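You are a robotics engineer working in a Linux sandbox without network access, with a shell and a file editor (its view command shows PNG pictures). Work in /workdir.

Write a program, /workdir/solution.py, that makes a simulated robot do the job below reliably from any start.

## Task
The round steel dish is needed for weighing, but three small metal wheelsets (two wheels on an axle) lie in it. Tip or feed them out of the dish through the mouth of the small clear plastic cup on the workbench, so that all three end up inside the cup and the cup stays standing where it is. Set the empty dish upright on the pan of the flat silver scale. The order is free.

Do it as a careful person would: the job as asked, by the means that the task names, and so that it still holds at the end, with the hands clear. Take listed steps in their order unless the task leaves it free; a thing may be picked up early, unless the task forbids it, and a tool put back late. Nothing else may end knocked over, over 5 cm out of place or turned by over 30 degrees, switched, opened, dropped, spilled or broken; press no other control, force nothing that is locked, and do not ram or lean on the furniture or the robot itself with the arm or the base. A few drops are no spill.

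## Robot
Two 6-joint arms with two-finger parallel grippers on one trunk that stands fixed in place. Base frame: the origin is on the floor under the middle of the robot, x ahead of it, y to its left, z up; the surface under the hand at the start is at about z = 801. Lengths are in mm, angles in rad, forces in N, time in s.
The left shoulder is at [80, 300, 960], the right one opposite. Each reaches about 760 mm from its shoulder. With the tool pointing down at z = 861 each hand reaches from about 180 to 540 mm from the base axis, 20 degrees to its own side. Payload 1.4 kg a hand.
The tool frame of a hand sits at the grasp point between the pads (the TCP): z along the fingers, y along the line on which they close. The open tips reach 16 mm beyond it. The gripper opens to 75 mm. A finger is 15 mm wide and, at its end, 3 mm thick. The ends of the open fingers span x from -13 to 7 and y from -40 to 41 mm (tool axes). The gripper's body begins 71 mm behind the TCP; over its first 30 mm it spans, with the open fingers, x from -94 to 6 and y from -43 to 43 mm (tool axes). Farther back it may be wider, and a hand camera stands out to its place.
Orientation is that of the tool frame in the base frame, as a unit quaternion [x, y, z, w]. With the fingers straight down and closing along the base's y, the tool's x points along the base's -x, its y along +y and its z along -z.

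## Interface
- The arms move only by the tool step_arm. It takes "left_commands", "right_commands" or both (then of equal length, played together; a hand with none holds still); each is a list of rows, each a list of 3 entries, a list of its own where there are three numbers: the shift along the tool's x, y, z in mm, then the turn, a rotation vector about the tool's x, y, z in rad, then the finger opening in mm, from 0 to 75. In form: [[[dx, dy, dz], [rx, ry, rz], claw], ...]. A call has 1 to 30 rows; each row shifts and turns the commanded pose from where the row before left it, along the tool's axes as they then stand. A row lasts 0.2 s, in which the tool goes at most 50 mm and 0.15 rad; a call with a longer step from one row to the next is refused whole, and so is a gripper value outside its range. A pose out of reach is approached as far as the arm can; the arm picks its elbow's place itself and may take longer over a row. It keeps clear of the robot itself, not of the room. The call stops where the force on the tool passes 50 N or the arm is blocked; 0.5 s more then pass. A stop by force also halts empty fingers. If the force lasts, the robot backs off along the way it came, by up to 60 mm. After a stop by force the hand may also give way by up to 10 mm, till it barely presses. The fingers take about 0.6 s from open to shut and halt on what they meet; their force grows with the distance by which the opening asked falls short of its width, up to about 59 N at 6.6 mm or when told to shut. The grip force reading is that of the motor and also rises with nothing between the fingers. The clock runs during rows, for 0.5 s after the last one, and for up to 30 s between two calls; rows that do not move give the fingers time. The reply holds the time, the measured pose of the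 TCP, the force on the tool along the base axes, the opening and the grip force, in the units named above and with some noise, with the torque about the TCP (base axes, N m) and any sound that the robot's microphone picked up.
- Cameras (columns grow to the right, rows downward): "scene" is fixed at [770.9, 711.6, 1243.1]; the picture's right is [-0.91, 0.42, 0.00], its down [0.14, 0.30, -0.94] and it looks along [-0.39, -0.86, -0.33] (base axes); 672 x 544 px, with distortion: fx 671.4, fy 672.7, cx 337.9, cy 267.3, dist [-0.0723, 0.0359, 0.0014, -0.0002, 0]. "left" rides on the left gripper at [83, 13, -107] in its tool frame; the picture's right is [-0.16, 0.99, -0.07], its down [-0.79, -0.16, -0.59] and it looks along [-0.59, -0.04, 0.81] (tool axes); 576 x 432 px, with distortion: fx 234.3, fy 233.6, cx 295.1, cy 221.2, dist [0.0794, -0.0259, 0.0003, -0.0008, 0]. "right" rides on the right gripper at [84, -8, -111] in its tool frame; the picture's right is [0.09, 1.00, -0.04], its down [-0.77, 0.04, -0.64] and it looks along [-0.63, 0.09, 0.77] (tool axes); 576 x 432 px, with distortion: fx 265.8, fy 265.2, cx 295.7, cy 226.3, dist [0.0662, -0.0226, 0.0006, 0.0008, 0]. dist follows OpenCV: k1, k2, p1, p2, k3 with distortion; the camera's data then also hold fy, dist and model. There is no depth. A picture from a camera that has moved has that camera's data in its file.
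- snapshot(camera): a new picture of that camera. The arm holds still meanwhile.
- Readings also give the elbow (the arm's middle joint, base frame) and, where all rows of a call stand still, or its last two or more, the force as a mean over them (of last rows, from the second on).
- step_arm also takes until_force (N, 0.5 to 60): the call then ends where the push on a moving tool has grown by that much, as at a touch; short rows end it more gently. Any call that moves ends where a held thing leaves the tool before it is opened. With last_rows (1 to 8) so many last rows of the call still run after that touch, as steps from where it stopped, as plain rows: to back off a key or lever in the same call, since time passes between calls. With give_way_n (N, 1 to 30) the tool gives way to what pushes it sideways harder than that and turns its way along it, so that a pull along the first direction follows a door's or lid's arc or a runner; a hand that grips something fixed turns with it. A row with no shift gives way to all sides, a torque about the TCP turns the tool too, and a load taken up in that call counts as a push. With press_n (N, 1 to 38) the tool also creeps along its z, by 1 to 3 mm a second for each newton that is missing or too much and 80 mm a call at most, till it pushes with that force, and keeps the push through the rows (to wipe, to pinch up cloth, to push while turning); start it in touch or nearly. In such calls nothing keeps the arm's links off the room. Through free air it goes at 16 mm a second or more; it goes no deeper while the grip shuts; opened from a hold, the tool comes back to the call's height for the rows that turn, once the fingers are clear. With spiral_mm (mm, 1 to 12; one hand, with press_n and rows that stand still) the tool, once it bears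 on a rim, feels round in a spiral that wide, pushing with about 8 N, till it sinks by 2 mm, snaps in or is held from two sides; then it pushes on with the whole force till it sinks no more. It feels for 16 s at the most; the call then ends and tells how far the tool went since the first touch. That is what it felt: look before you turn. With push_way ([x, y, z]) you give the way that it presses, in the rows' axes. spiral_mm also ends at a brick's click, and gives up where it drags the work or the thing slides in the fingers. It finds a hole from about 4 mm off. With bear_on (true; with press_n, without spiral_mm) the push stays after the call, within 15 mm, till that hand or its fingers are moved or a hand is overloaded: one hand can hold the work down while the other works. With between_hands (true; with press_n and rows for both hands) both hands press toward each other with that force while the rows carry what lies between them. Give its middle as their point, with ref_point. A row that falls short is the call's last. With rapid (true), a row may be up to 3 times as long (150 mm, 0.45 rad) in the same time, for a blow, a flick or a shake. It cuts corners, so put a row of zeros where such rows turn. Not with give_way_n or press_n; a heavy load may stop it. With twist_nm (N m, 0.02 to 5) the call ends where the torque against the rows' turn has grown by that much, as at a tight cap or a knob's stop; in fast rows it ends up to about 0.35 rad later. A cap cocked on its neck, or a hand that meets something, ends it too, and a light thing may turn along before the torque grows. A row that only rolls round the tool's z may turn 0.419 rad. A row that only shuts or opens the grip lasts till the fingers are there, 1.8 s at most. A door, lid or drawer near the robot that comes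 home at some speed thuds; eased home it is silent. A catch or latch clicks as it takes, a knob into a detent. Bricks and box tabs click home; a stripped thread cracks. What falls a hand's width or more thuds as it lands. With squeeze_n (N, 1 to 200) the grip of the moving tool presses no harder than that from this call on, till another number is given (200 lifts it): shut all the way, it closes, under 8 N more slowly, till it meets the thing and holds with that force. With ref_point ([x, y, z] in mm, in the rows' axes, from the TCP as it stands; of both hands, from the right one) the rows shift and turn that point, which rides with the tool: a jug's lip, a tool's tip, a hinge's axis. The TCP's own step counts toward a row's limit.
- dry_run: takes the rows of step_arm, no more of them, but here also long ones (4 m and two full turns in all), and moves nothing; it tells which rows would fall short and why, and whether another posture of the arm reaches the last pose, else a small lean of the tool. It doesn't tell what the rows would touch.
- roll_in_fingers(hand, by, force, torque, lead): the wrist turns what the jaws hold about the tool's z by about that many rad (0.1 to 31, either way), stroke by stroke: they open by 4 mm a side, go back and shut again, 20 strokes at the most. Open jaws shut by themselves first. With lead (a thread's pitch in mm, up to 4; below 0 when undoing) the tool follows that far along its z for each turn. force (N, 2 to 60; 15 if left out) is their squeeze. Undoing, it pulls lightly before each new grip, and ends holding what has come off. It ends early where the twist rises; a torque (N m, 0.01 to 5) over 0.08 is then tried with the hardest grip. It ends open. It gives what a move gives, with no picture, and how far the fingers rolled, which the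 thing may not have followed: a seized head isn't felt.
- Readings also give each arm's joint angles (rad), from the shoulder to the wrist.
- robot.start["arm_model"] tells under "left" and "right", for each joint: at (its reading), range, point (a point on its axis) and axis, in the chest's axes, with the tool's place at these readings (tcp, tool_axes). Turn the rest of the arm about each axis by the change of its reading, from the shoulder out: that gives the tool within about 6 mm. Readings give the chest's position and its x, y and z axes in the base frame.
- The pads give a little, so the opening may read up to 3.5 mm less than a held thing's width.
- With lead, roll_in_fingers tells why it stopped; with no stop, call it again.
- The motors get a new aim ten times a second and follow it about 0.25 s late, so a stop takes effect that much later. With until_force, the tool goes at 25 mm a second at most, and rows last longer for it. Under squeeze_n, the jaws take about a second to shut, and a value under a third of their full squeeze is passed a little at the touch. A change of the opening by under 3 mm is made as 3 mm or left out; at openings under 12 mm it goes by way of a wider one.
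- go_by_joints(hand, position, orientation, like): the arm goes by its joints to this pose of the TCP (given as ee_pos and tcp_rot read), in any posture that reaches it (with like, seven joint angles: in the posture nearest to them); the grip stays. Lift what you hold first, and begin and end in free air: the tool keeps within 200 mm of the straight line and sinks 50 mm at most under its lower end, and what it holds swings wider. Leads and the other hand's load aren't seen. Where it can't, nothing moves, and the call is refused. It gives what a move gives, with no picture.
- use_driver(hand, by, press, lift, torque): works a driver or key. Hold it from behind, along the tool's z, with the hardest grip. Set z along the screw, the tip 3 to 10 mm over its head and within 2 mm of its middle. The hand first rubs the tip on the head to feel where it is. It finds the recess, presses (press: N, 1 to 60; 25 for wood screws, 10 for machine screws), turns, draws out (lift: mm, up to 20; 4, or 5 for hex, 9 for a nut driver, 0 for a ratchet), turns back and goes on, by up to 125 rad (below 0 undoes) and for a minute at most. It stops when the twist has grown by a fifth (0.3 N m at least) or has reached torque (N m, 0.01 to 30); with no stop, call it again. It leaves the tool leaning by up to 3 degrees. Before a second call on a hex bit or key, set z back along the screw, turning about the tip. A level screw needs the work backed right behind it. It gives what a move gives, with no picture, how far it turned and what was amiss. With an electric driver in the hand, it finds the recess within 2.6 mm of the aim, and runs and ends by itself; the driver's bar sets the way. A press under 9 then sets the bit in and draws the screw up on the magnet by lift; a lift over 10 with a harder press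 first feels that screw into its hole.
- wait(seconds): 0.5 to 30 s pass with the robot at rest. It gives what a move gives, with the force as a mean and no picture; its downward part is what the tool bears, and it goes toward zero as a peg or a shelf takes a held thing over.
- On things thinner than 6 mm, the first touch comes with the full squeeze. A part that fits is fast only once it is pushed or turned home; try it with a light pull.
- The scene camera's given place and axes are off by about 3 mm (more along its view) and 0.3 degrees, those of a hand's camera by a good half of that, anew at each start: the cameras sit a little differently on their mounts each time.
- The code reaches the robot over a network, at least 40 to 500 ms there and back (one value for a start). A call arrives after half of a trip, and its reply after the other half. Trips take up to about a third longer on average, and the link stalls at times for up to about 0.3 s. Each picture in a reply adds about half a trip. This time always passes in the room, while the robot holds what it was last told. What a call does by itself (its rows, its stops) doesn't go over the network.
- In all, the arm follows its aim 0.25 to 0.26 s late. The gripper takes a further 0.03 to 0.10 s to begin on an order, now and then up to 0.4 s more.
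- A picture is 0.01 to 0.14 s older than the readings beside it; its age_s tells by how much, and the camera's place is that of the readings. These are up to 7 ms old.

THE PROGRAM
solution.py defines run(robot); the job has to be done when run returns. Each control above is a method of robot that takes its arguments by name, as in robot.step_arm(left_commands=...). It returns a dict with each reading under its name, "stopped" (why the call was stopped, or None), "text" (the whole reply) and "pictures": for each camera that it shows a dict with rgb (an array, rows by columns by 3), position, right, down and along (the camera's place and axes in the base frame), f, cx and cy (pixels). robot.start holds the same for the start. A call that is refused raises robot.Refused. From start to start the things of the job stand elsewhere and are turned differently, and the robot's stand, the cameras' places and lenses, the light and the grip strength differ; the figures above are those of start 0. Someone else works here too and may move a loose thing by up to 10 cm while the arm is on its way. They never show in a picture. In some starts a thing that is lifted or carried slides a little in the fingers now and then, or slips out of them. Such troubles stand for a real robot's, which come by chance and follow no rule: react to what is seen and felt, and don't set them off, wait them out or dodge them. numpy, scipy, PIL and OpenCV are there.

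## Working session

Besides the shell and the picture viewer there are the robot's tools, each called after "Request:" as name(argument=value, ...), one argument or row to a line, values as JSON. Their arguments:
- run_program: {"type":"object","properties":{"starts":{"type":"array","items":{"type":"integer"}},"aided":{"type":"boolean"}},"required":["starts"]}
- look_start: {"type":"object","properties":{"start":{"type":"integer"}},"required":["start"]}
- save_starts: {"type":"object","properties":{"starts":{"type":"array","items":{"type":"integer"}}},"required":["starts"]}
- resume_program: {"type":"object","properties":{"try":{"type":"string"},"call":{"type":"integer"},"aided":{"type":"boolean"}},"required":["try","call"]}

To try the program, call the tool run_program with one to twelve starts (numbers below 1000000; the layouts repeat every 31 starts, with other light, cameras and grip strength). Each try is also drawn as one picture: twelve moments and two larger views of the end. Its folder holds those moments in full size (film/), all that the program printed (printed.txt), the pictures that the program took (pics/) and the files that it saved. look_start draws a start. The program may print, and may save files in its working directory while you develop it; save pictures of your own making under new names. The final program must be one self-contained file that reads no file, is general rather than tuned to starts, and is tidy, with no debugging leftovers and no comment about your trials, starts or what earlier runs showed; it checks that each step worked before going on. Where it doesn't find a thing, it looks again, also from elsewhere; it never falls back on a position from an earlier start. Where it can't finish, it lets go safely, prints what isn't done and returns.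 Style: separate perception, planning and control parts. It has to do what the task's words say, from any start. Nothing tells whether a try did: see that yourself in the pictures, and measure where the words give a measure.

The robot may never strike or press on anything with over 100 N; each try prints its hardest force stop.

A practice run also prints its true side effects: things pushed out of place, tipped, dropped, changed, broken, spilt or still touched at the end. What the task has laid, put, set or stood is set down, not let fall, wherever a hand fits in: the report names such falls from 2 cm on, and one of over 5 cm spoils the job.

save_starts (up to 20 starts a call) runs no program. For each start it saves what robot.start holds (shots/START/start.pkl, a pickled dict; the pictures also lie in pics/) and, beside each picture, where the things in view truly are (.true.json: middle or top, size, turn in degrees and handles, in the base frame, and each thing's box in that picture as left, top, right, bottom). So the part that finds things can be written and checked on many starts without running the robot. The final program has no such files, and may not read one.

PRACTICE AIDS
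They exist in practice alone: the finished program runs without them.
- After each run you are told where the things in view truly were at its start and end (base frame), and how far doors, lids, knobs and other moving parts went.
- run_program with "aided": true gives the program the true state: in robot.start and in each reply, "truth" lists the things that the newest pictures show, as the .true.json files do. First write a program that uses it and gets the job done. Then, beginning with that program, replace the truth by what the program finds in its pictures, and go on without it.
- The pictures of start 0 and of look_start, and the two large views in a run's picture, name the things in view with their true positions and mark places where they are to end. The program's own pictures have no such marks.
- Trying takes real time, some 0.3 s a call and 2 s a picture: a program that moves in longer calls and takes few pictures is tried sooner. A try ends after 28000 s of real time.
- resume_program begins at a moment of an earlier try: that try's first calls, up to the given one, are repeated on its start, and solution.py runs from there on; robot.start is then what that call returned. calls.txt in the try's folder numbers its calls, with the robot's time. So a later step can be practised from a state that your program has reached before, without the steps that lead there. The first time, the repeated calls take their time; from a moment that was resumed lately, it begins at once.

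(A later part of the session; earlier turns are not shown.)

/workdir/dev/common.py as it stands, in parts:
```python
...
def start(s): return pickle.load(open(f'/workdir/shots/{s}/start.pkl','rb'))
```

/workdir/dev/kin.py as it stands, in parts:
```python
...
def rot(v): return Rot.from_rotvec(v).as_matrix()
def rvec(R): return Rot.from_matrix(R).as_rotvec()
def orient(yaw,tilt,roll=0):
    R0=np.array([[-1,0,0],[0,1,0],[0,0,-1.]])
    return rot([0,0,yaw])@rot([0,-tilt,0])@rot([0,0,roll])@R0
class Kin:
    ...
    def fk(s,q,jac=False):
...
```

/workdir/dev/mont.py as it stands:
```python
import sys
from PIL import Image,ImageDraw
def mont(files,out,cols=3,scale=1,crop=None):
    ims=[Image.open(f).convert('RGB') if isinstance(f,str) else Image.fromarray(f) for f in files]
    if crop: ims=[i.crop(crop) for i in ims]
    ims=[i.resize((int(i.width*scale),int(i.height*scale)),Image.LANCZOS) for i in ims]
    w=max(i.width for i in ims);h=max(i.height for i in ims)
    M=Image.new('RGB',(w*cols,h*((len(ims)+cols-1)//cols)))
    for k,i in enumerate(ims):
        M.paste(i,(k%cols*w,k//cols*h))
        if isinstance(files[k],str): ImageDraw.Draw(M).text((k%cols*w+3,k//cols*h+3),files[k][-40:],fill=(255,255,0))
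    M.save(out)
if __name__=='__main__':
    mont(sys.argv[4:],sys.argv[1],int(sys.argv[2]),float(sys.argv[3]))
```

```bash
cd /workdir; cat > dev/base1.py <<'E'
import pickle,time
np.set_printoptions(precision=2,suppress=True,linewidth=170)
LOG=[]
TIP=np.array([0,0,16.])
class Arm:
    def __init__(s,robot,side):
        s.r=robot;s.side=side;s.last=robot.start;s.K=Kin(robot.start,side);s.sg=1 if side=='left' else -1
        s.p,s.R=s.meas();s.g=75.;s.base=s.K.pt[0]
    def q(s): return np.array(s.last[s.side+'_joint angles'])[s.K.idx]
    def meas(s):
        return np.array(s.last[s.side+'_ee_pos'],float),Rot.from_quat(s.last[s.side+'_tcp_rot']).as_matrix()
    def az(s,p): return np.arctan2(p[1]-s.base[1],p[0]-s.base[0])
    def ik(s,p,R):
        q=s.K.at.copy();q[0]=s.az(p)*s.K.ax[0][2]
        return s.K.ik(p,R,q,clip=True)
    def ok(s,p,R):
        q,e=s.ik(p,R)
        return e<.1 and (q-s.K.lim[:,0]>[.05,.05,.3,.05,.05,.05]).all() and (s.K.lim[:,1]-q>.05).all()
    def play(s,poses,g=None,hold=0,tag='',**kw):
        if g is not None: s.g=g
        rows=[]
        for p,R in poses:
            rows.append([(s.R.T@(p-s.p)).tolist(),rvec(s.R.T@R).tolist(),s.g]);s.p,s.R=p,R
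        rows+=[[[0,0,0],[0,0,0],s.g]]*hold
        for i in range(0,len(rows),30):
            s.last=s.r.step_arm(**{s.side+'_commands':rows[i:i+30]},**kw)
            short=[v for k,v in s.last.items() if 'out of reach' in k]
            if short or s.last['stopped']:break
        pm,Rm=s.meas();qc,e=s.K.ik(s.p,s.R,s.q())
        print(s.side[0],tag,'t',s.last['clock'],'cmd',s.p.round(1),'err',(pm-s.p).round(1),np.degrees(rvec(Rm@s.R.T)).round(1),'dq',((s.q()-qc)*1000).round(),'F',s.last[s.side+'_contact_force'],s.last[s.side+'_finger_gap'],s.last[s.side+'_grip_force'],s.last['stopped'],short)
        if short or s.last['stopped']: s.p,s.R=pm,Rm
    def go(s,p,R=None,g=None,step=30,**kw):
        p=np.array(p,float);R=s.R if R is None else R
        rv=rvec(s.R.T@R)
        n=int(max(1,np.ceil(np.linalg.norm(p-s.p)/step),np.ceil(np.linalg.norm(rv)/0.12)))
        s.play([(s.p+(p-s.p)*t,s.R@rot(rv*t)) for t in np.arange(1,n+1)/n],g,**kw)
    def travel(s,p,R,g=None,step=30,**kw):
        q0,_=s.K.ik(s.p,s.R,s.q(),clip=True);q1,e=s.ik(p,R)
        if e>1: print('UNREACHABLE',e)
        n=2
        while True:
            P=[(s.p,s.R)]+[s.K.fk(q0+(q1-q0)*t) for t in np.arange(1,n+1)/n]
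            if all(np.linalg.norm(a[0]-b[0])<step and np.linalg.norm(rvec(a[1].T@b[1]))<.13 for a,b in zip(P,P[1:])):break
            n+=1
        s.play(P[1:],g,**kw)
    def pose(s,tip,yaw=None,tilt0=0,roll=0):
        for t in np.arange(tilt0,1.0,.04):
            R=orient(s.az(tip) if yaw is None else yaw,t,roll);p=tip-R@TIP
            if s.ok(p,R):return p,R
        print('NO POSE',tip);return None
    def polar(s,r,a,z): return np.array([s.base[0]+r*np.cos(a),s.base[1]+s.sg*r*np.sin(a),z])
    def park(s,g=0): s.travel(*s.pose(s.polar(230,0.5,980)),g=g)
def snap(robot,c,tag='',arm=None):
    r=dict(robot.snapshot(camera=c));r['tag']=tag;r['cam']=c
    if arm: r['read']={k:v for k,v in arm.last.items() if k not in('truth','pictures')}
    LOG.append(r);return r
def rimpose(c,rimz,rad,phi,flip,pitch,depth,slope=0.38):
    o=np.array([np.cos(phi),np.sin(phi),0]);up=np.array([0,0,1.])
    z=-(o*np.sin(slope)+up*np.cos(slope));y=flip*(o*np.cos(slope)-up*np.sin(slope))
    R=np.c_[np.cross(y,z),y,z]@rot([0,-pitch,0])
    return np.r_[c[:2],rimz]+o*rad+z*depth-R@TIP,R
E
cat > dev/e3.py <<'E'
def run(robot):
    L=Arm(robot,'left');Rr=Arm(robot,'right')
    rng=np.random.default_rng(int(robot.start['pictures']['scene']['position'][0]*10)%100000)
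    for A in (L,Rr):
        if A.p[2]<960: A.go(np.r_[A.p[:2],960])
        A.park()
    r=snap(robot,'scene','parked')
    tr=robot.start['truth']+r['truth']
    T={t['name']:t for t in tr}
    dish=np.array(T['steel parts dish']['centre']);cup=np.array(T['mixing cup']['centre']);z0,top=T['mixing cup']['foot_top_z'];pan=np.array(T['kitchen scale pan']['top'])
    def look(A,P,g,tag):
        if P is None:return
        A.travel(*P,g=g,hold=1);return snap(robot,A.side,tag,A)
    look(L,L.pose(L.polar(370,-0.3,960)),0,'survey')
    look(L,L.pose(L.polar(410,-0.6,960),roll=-0.9),0,'survey')
    u=np.array([np.cos(L.az(dish)),np.sin(L.az(dish)),0])
    r=look(L,L.pose(np.r_[dish[:2],z0+130]),75,'dish_hi')
    r=look(L,L.pose(np.r_[dish[:2],z0+70]+u*25),75,'dish_lo')
    W=[t for t in r['truth'] if t['name']=='spare wheelset']
    for w in W[:3]:
        look(L,L.pose(np.r_[w['centre'][:2],z0+58],np.radians(w['yaw']+90)),[28,40,75][rng.integers(3)],'wheel')
    L.travel(*L.pose(np.r_[dish[:2],z0+100]))
    look(L,L.pose(np.r_[cup[:2],top+80],tilt0=0.1),11,'cup_hi')
    look(L,L.pose(np.r_[cup[:2],top+40],tilt0=0.25),11,'cup_mid')
    look(L,L.pose(np.r_[cup[:2],top+22],tilt0=0.25),11,'cup_lo')
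    L.travel(*L.pose(np.r_[cup[:2],top+80],tilt0=0.25))
    L.park()
    look(Rr,Rr.pose(Rr.polar(370,-0.2,960)),0,'survey')
    look(Rr,Rr.pose(Rr.polar(410,-0.4,960),roll=1.1),0,'survey')
    look(Rr,Rr.pose(pan+[0,0,90],roll=1.4,tilt0=0.3),0,'scale')
    rad=T['steel parts dish']['size'][1]/2-3
    for flip in (1,-1):
        P=rimpose(dish,z0+43+60,rad,Rr.az(dish)+np.pi,flip,0.0,0)
        for k in range(20):
            if Rr.ok(*P):break
            P=(P[0]-10*np.array([np.cos(Rr.az(dish)),np.sin(Rr.az(dish)),0]),P[1])
        if flip==-1: Rr.travel(*Rr.pose(P[0]+[0,0,10]))
        look(Rr,P,30,'rim')
    pickle.dump(dict(log=LOG,truth=T,wheels=W),open('log.pkl','wb'))
E
cat dev/kin.py dev/base1.py dev/e3.py > solution.py
```

```text
(no output)
```

Request:
run_program(
  starts=[1,2],
  aided=true,
)

```text
start 1: the program ran to its end; ended at 56 s after 39 calls; force stops 0; side effects: none; picture: runs/006_start1/film.png
truly, at the start (base frame, mm): spare wheelset middle [536.0, 286.0, 854.0], turned -106.0 degrees; mixing cup middle [399.0, 118.0, 860.0], turned 141.0 degrees; spare wheelset middle [520.0, 229.0, 854.0], turned -106.0 degrees; spare wheelset middle [487.0, 269.0, 854.0], turned -106.0 degrees; steel parts dish middle [513.0, 262.0, 855.0], turned -106.0 degrees; kitchen scale pan top [507.0, -170.0, 852.0], turned -91.0 degrees; kitchen scale tare button middle [395.0, -225.0, 853.0], slid to -0.0 (shut 0.0, open 2.0); kitchen scale middle [488.0, -169.0, 843.0], turned -91.0 degrees; soldering iron cord middle [731.0, -178.0, 838.0]
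truly, at the end (base frame, mm): spare wheelset middle [536.0, 286.0, 854.0], turned -106.0 degrees; mixing cup middle [399.0, 118.0, 860.0], turned 141.0 degrees; spare wheelset middle [520.0, 229.0, 854.0], turned -106.0 degrees; spare wheelset middle [487.0, 269.0, 854.0], turned -106.0 degrees; steel parts dish middle [513.0, 262.0, 855.0], turned -106.0 degrees; kitchen scale pan top [507.0, -170.0, 852.0], turned -91.0 degrees; kitchen scale middle [488.0, -169.0, 843.0], turned -91.0 degrees; kitchen scale tare button middle [395.0, -225.0, 853.0], slid to -0.0 (shut 0.0, open 2.0); soldering iron middle [804.0, -55.0, 873.0], turned -3.0 degrees
truly, parts that move: kitchen scale tare button slides from 0 (shut) to 2 (open) mm: -0 at the start, -0 to -0 on the way, -0 at the end; rear coupler turns from 0 (shut) to 18 (open) degrees: -0 at the start, -0 to -0 on the way, -0 at the end; rear truck turns from 0 (shut) to 4 (open) degrees: 0 at the start, 0 to 0 on the way, 0 at the end; motor flywheel turns from 0 (shut) to 360 (open) degrees: 0 at the start, 0 to 0 on the way, 0 at the end; orange motor lead turns from 0 (shut) to 40 (open) degrees: 0 at the start, 0 to 0 on the way, 0 at the end; rear truck trailing wheelset turns from 0 (shut) to 360 (open) degrees: 0 at the start, 0 to 0 on the way, 0 at the end; top pedestal drawer slides from 0 (shut) to 483 (open) mm: 0 at the start, 0 to 0 on the way, 0 at the end
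69.  976. ] err [-0.8  0.8  2.7] [-0.3 -0.2  0.2] dq [ -1. -13.   8.  -3.  -3.   1.] F [-5.2, 3.4, -3.3] 0.0 38.0 None []
l  t 17.2 cmd [509.8 262.3 978.7] err [-2.1  0.8  3.7] [ 0.3  0.1 -0.1] dq [ 0. -6. -7. 12.  3. -3.] F [-3.2, 0.1, -1.3] 74.8 0.0 None []
l  t 19.1 cmd [535.4 260.1 918.8] err [-2.8  0.4  4.9] [ 0.  -0.4 -0. ] dq [  0. -28.  31.  -8.   2.   0.] F [-3.5, 0.4, 0.2] 74.8 0.1 None []
l  t 20.8 cmd [534.2 286.5 906.9] err [-0.4 -0.8  3.9] [ 0.2 -0.5  0. ] dq [  3. -13.  10.  -4.   3.   3.] F [-7.5, -0.4, -2.3] 74.8 0.1 None []
l  t 22.5 cmd [518.8 229.4 906.9] err [ 0.7 -0.3 -1.2] [-0.4 -0.3 -0.1] dq [ -2. -11.  22. -19.  -6.  -4.] F [0.1, -0.4, 0.7] 28.1 0.1 None []
l  t 24.1 cmd [487. 269. 907.] err [-2.4 -0.7 -3.9] [-0.2  0.7  0.3] dq [-1.  4. 10. -1. -5.  4.] F [-5.4, 0.7, -2.5] 28.1 0.1 None []
l  t 25.7 cmd [511.1 262.2 948.9] err [-1.5 -1.4 -0.3] [-0.2  0.3 -0.6] dq [ 2. -2.  8.  0. -7. -9.] F [2.5, 0.3, -1.1] 28.1 0.2 None []
l  t 28.1 cmd [397.6 118.8 982.9] err [ 2.5 -0.6 -3.6] [ 0.   0.4 -0. ] dq [-4. 15. -9. -1. -4. -2.] F [5.0, -2.4, 1.0] 11.0 0.0 None []
l  t 29.7 cmd [395.5 119.9 942.5] err [ 1.6  0.9 -3.4] [-0.   0.7  0.1] dq [-6. 15. -9.  5. -5. -3.] F [7.1, -4.4, 2.3] 11.0 0.1 None []
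l  t 31.4 cmd [395.5 119.9 924.5] err [ 0.4  0.7 -0.4] [0.  0.5 0. ] dq [ -4.   8. -10.   9.  -5.  -3.] F [1.8, -0.8, 1.0] 11.0 0.0 None []
l  t 32.9 cmd [395.5 119.9 982.5] err [-0.8  1.7 -5.6] [0.2 0.8 0. ] dq [-4.  7. 11. -4. -4. -3.] F [6.2, -2.1, 0.8] 11.0 0.1 None []
l  t 36.4 cmd [261.8 410.4 996. ] err [ 3.   0.6 -1.4] [ 0.2 -0.2 -0.2] dq [ 4.  8. -4. -7.  2.  2.] F [1.1, 0.4, -1.3] 0.0 41.1 None []
r  t 39.4 cmd [ 422.6 -226.4  976. ] err [ 0.3 -0.6  1.9] [ 0.2 -0.4 -0.2] dq [-3. -7.  3. -5. -2.  2.] F [-6.5, -1.4, -2.4] 0.0 35.4 None []
r  t 42.8 cmd [ 437.  -140.5  976. ] err [-0.4 -1.3  1.9] [ 0.3  0.2 -0.9] dq [-5. -1. -7.  7. -5. 10.] F [-6.4, -3.9, -3.1] 0.0 35.1 None []
r  t 44.7 cmd [ 502.5 -171.3  957.3] err [-0.3  1.3 -3.8] [0.1 0.7 0. ] dq [ 1. 13. -7.  7. -4.  3.] F [5.0, 1.7, 1.0] 0.0 35.9 None []
r  t 48.4 cmd [418.6 144.9 950.9] err [ 2.1 -1.8  3.3] [ 0.6 -0.1 -0.5] dq [ -6. -17.  22. -15.  -4.   4.] F [-3.5, -4.9, -2.6] 29.9 0.0 None []
r  t 52.5 cmd [413.2 138.3 974.4] err [-1.1 -0.1 -2.3] [-0.4  0.1  0.3] dq [  3.   9. -10.   8.   2.  -3.] F [-7.6, -8.9, -4.3] 29.9 0.0 None []
r  t 56.0 cmd [418.6 144.9 950.9] err [0.3 0.2 3.1] [-0.1 -0.4  0.3] dq [  2.   6. -23.  13.   6.  -6.] F [-7.3, -7.1, -3.0] 29.9 0.0 None []

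start 2: the program ran to its end; ended at 53 s after 37 calls; force stops 0; side effects: none; picture: runs/006_start2/film.png
truly, at the start (base frame, mm): spare wheelset middle [470.0, 235.0, 773.0], turned -79.0 degrees; mixing cup middle [487.0, 66.0, 779.0], turned 11.0 degrees; spare wheelset middle [480.0, 183.0, 773.0], turned -79.0 degrees; spare wheelset middle [438.0, 202.0, 773.0], turned -79.0 degrees; steel parts dish middle [461.0, 206.0, 775.0], turned -79.0 degrees; kitchen scale pan top [487.0, -172.0, 772.0], turned -77.0 degrees; kitchen scale tare button middle [402.0, -246.0, 773.0], slid to -0.0 (shut 0.0, open 2.0); kitchen scale middle [470.0, -176.0, 763.0], turned -77.0 degrees; steel probe middle [590.0, 480.0, 757.0], turned -76.0 degrees
truly, at the end (base frame, mm): spare wheelset middle [470.0, 235.0, 773.0], turned -79.0 degrees; mixing cup middle [487.0, 66.0, 779.0], turned 11.0 degrees; spare wheelset middle [480.0, 183.0, 773.0], turned -79.0 degrees; spare wheelset middle [438.0, 202.0, 773.0], turned -79.0 degrees; steel parts dish middle [461.0, 206.0, 775.0], turned -79.0 degrees; kitchen scale pan top [487.0, -172.0, 772.0], turned -77.0 degrees; kitchen scale middle [470.0, -176.0, 763.0], turned -77.0 degrees; soldering iron middle [771.0, -48.0, 791.0], turned 5.0 degrees; kitchen scale tare button middle [402.0, -246.0, 773.0], slid to -0.0 (shut 0.0, open 2.0); steel probe middle [590.0, 480.0, 757.0], turned -76.0 degrees; rear coupler middle [739.0, 387.0, 781.0], turned to 0.0 degrees (shut 0.0, open 18.0); top pedestal drawer middle [581.0, 32.0, 490.0], slid to 0.0 (shut 0.0, open 435.0); soldering iron stand middle [787.0, -46.0, 778.0], turned -85.0 degrees; roller stand middle [730.0, 414.0, 764.0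], turned -71.0 degrees; rear truck middle [726.0, 426.0, 780.0], turned to 0.0 degrees (shut 0.0, open 4.0); rear truck swivel middle [725.0, 428.0, 784.0], turned to -0.0 degrees (shut 0.0, open 9.0)
truly, parts that move: kitchen scale tare button slides from 0 (shut) to 2 (open) mm: -0 at the start, -0 to -0 on the way, -0 at the end; rear truck swivel turns from 0 (shut) to 9 (open) degrees: -0 at the start, -0 to -0 on the way, -0 at the end; rear truck turns from 0 (shut) to 4 (open) degrees: 0 at the start, 0 to 0 on the way, 0 at the end; rear coupler turns from 0 (shut) to 18 (open) degrees: 0 at the start, 0 to 0 on the way, 0 at the end; motor flywheel turns from 0 (shut) to 360 (open) degrees: 0 at the start, 0 to 0 on the way, 0 at the end; wire harness turns from -100 (shut) to 0 (open) degrees: -0 at the start, -0 to -0 on the way, -0 at the end; harness socket turns from -25 (shut) to 90 (open) degrees: -25 at the start, -25 to -25 on the way, -25 at the end; orange motor lead turns from 0 (shut) to 40 (open) degrees: 0 at the start, 0 to 0 on the way, 0 at the end
76. ] err [-0.8  1.6  2.9] [-0.3  0.1  0.1] dq [-3. -9.  1.  4. -5. -0.] F [-1.6, 1.4, -1.1] 0.0 40.8 None []
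l  t 14.5 cmd [461. 206. 901.] err [ 0.7 -1.8  4.6] [-0.  -0.3 -0.5] dq [  5.  -3. -17.  13.   0.  -5.] F [-2.5, 0.6, 0.8] 74.8 0.1 None []
l  t 16.2 cmd [485.3 200.3 841. ] err [-2.4 -1.4  5.4] [ 0.   0.2 -0.4] dq [  3. -11.  -2.  17.   0.  -3.] F [-11.1, 1.8, -0.6] 74.8 0.1 None []
l  t 18.1 cmd [470. 235. 829.] err [-2.7 -0.7 -2.9] [ 0.1  0.9 -0.6] dq [ 4. 10. -4.  9.  2. -7.] F [9.0, -1.2, -1.0] 28.1 0.2 None []
l  t 19.6 cmd [480. 183. 829.] err [-0.6  1.1  4.8] [-0.2 -0.6 -0.6] dq [ -2. -24.  23.  -9.   0.  -8.] F [-5.5, 2.0, -0.8] 74.5 0.0 None []
l  t 21.0 cmd [438. 202. 829.] err [-3.4 -3.4 -1.8] [ 0.1  0.5 -0.2] dq [10.  1.  8.  1.  0.  6.] F [5.6, -1.1, -1.4] 39.4 0.0 None []
l  t 22.7 cmd [461. 206. 871.] err [-0.4  0.6  3.6] [-0.  -0.3  0.4] dq [ -2. -14.   8.  -1.   0.   5.] F [-6.3, 2.6, -0.9] 39.4 0.1 None []
l  t 24.8 cmd [485.   67.1 898.8] err [-0.2  0.2  3.2] [-0.3 -0.4  0. ] dq [ -1. -22.  27. -15.  -2.  -0.] F [-12.3, 7.0, -2.7] 11.6 0.0 None []
l  t 26.2 cmd [483.5  67.9 858.5] err [-2.1 -0.3 -5.7] [0.4 0.8 0. ] dq [ 1. 14. -3.  5.  0.  2.] F [10.8, -4.8, 0.0] 11.6 0.1 None []
l  t 27.7 cmd [483.5  67.9 840.5] err [-0.  -1.3  2.3] [ 0.   0.1 -0. ] dq [  2.   1. -15.  16.   0.   2.] F [-4.2, 2.3, -0.2] 11.6 0.0 None []
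l  t 29.0 cmd [483.5  67.9 898.5] err [ -2.6   1.4 -10.2] [0.7 1.2 0.1] dq [-1. 17.  8. -0.  0. -0.] F [-4.5, 2.2, -2.7] 11.6 0.0 None []
l  t 33.5 cmd [261.8 410.3 996. ] err [4.2 0.9 1.1] [ 0.2  0.1 -0.4] dq [  8.  16. -20.   5.   3.   2.] F [3.9, 1.3, 1.8] 0.0 42.0 None []
r  t 36.4 cmd [ 422.7 -226.5  976. ] err [-1.  -0.   0.2] [-0.1 -0.2 -0.1] dq [ 1. -9. 14. -7.  2.  2.] F [-4.4, -2.1, -2.4] 0.0 35.8 None []
r  t 39.6 cmd [ 437.1 -140.6  976. ] err [-0.2 -2.1  2.2] [ 0.2 -0.2 -0.2] dq [-5. -8.  3.  1. -1.  1.] F [0.0, -1.2, 0.9] 0.0 36.0 None []
r  t 41.7 cmd [ 482.5 -173.4  877.3] err [-0.1  2.1 -5.1] [-0.4  0.8 -0.3] dq [  6.  22. -16.   9.   3.  11.] F [4.1, 1.7, 0.0] 0.0 36.2 None []
r  t 45.2 cmd [415.7 148.8 872.9] err [-2.1  1.   2.7] [ 0.4 -0.1 -0.2] dq [  4. -10.   8.  -5.  -1.   7.] F [2.2, 2.9, -0.2] 30.0 0.1 None []
r  t 48.9 cmd [411.5 143.5 897.3] err [-0.9 -0.1  1.2] [-0.1 -0.3  0.1] dq [  4. -13.  21. -10.   7.  -2.] F [-7.4, -8.9, -2.6] 30.0 0.0 None []
r  t 52.3 cmd [415.7 148.8 872.9] err [-1.8 -1.9 -9.8] [-1.1  0.5  0.1] dq [ 3. 16. -0.  3.  6. -4.] F [1.9, 2.9, -0.6] 30.0 0.1 None []
```

```bash
cd /workdir; d=$(ls -d runs/* | tail -1); python dev/mont.py /tmp/a.png 4 0.75 $(ls $d/pics/*.png | tail -n +4 | head -16); df -h /workdir
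```

```text
Filesystem      Size  Used Avail Use% Mounted on
/dev/vda        252G  1.7G   80G   3% /
```

View /tmp/a.png

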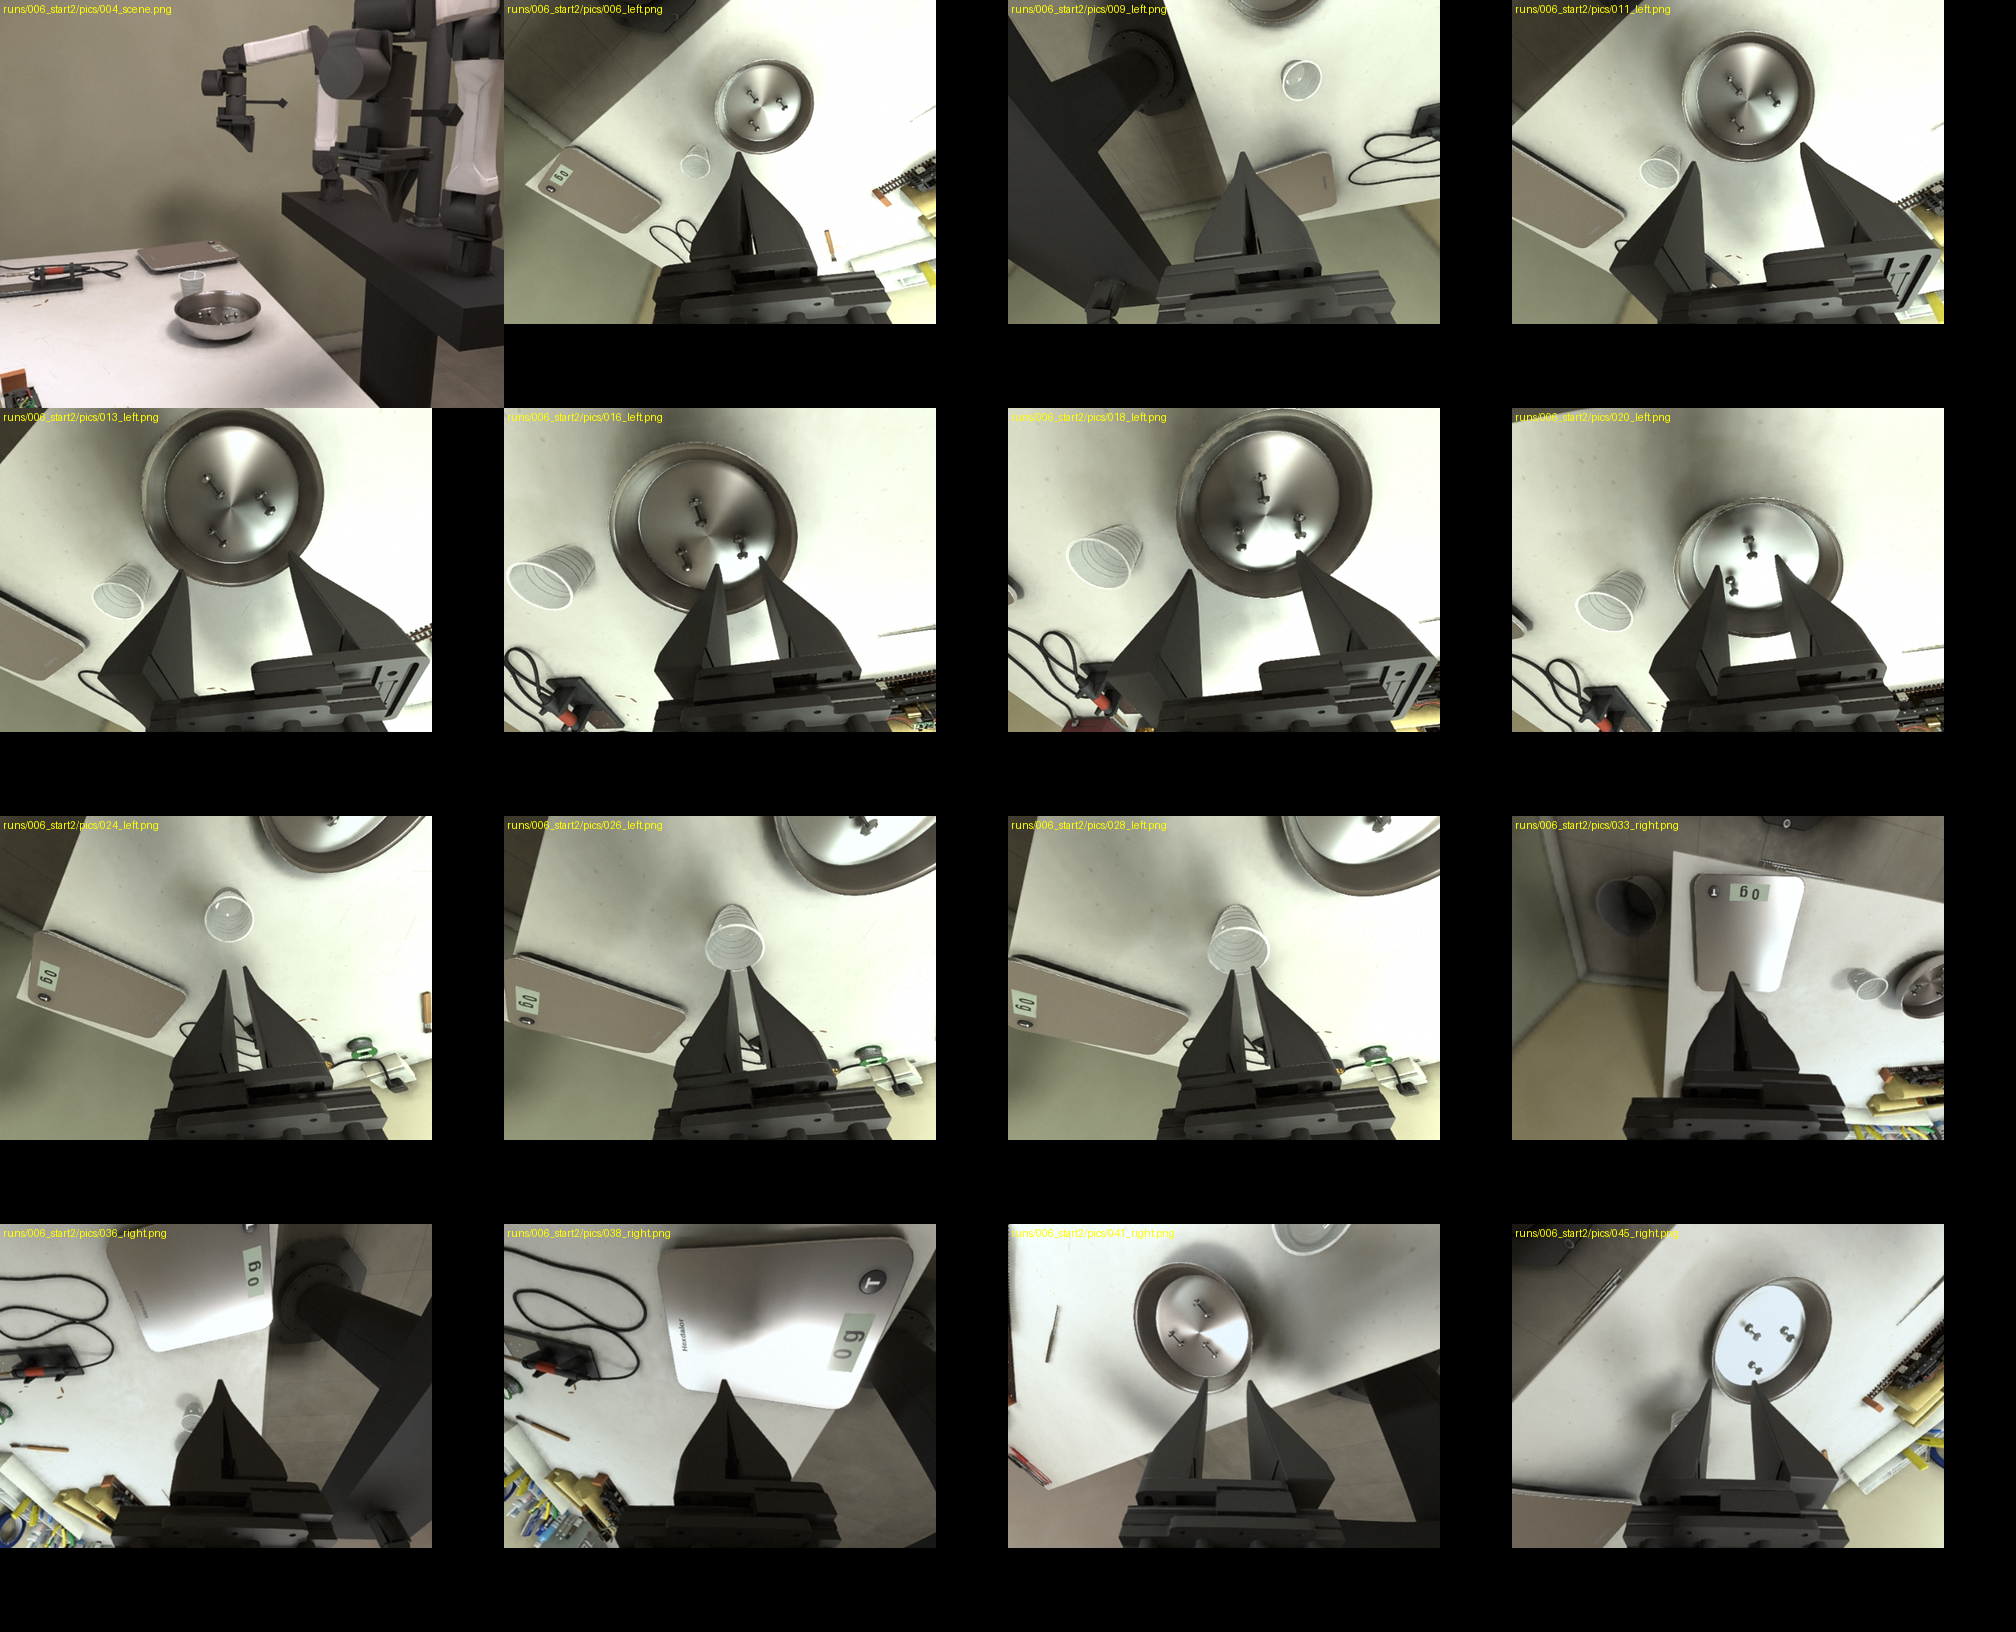

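```bash
cd /workdir; cat > dev/quiet.py <<'E'
import builtins
def print(*a,**k):
    with open('dbg.txt','a') as f: builtins.print(*a,file=f)
E
cat dev/quiet.py dev/kin.py dev/base1.py dev/e3.py > solution.py
```

```text
(no output)
```

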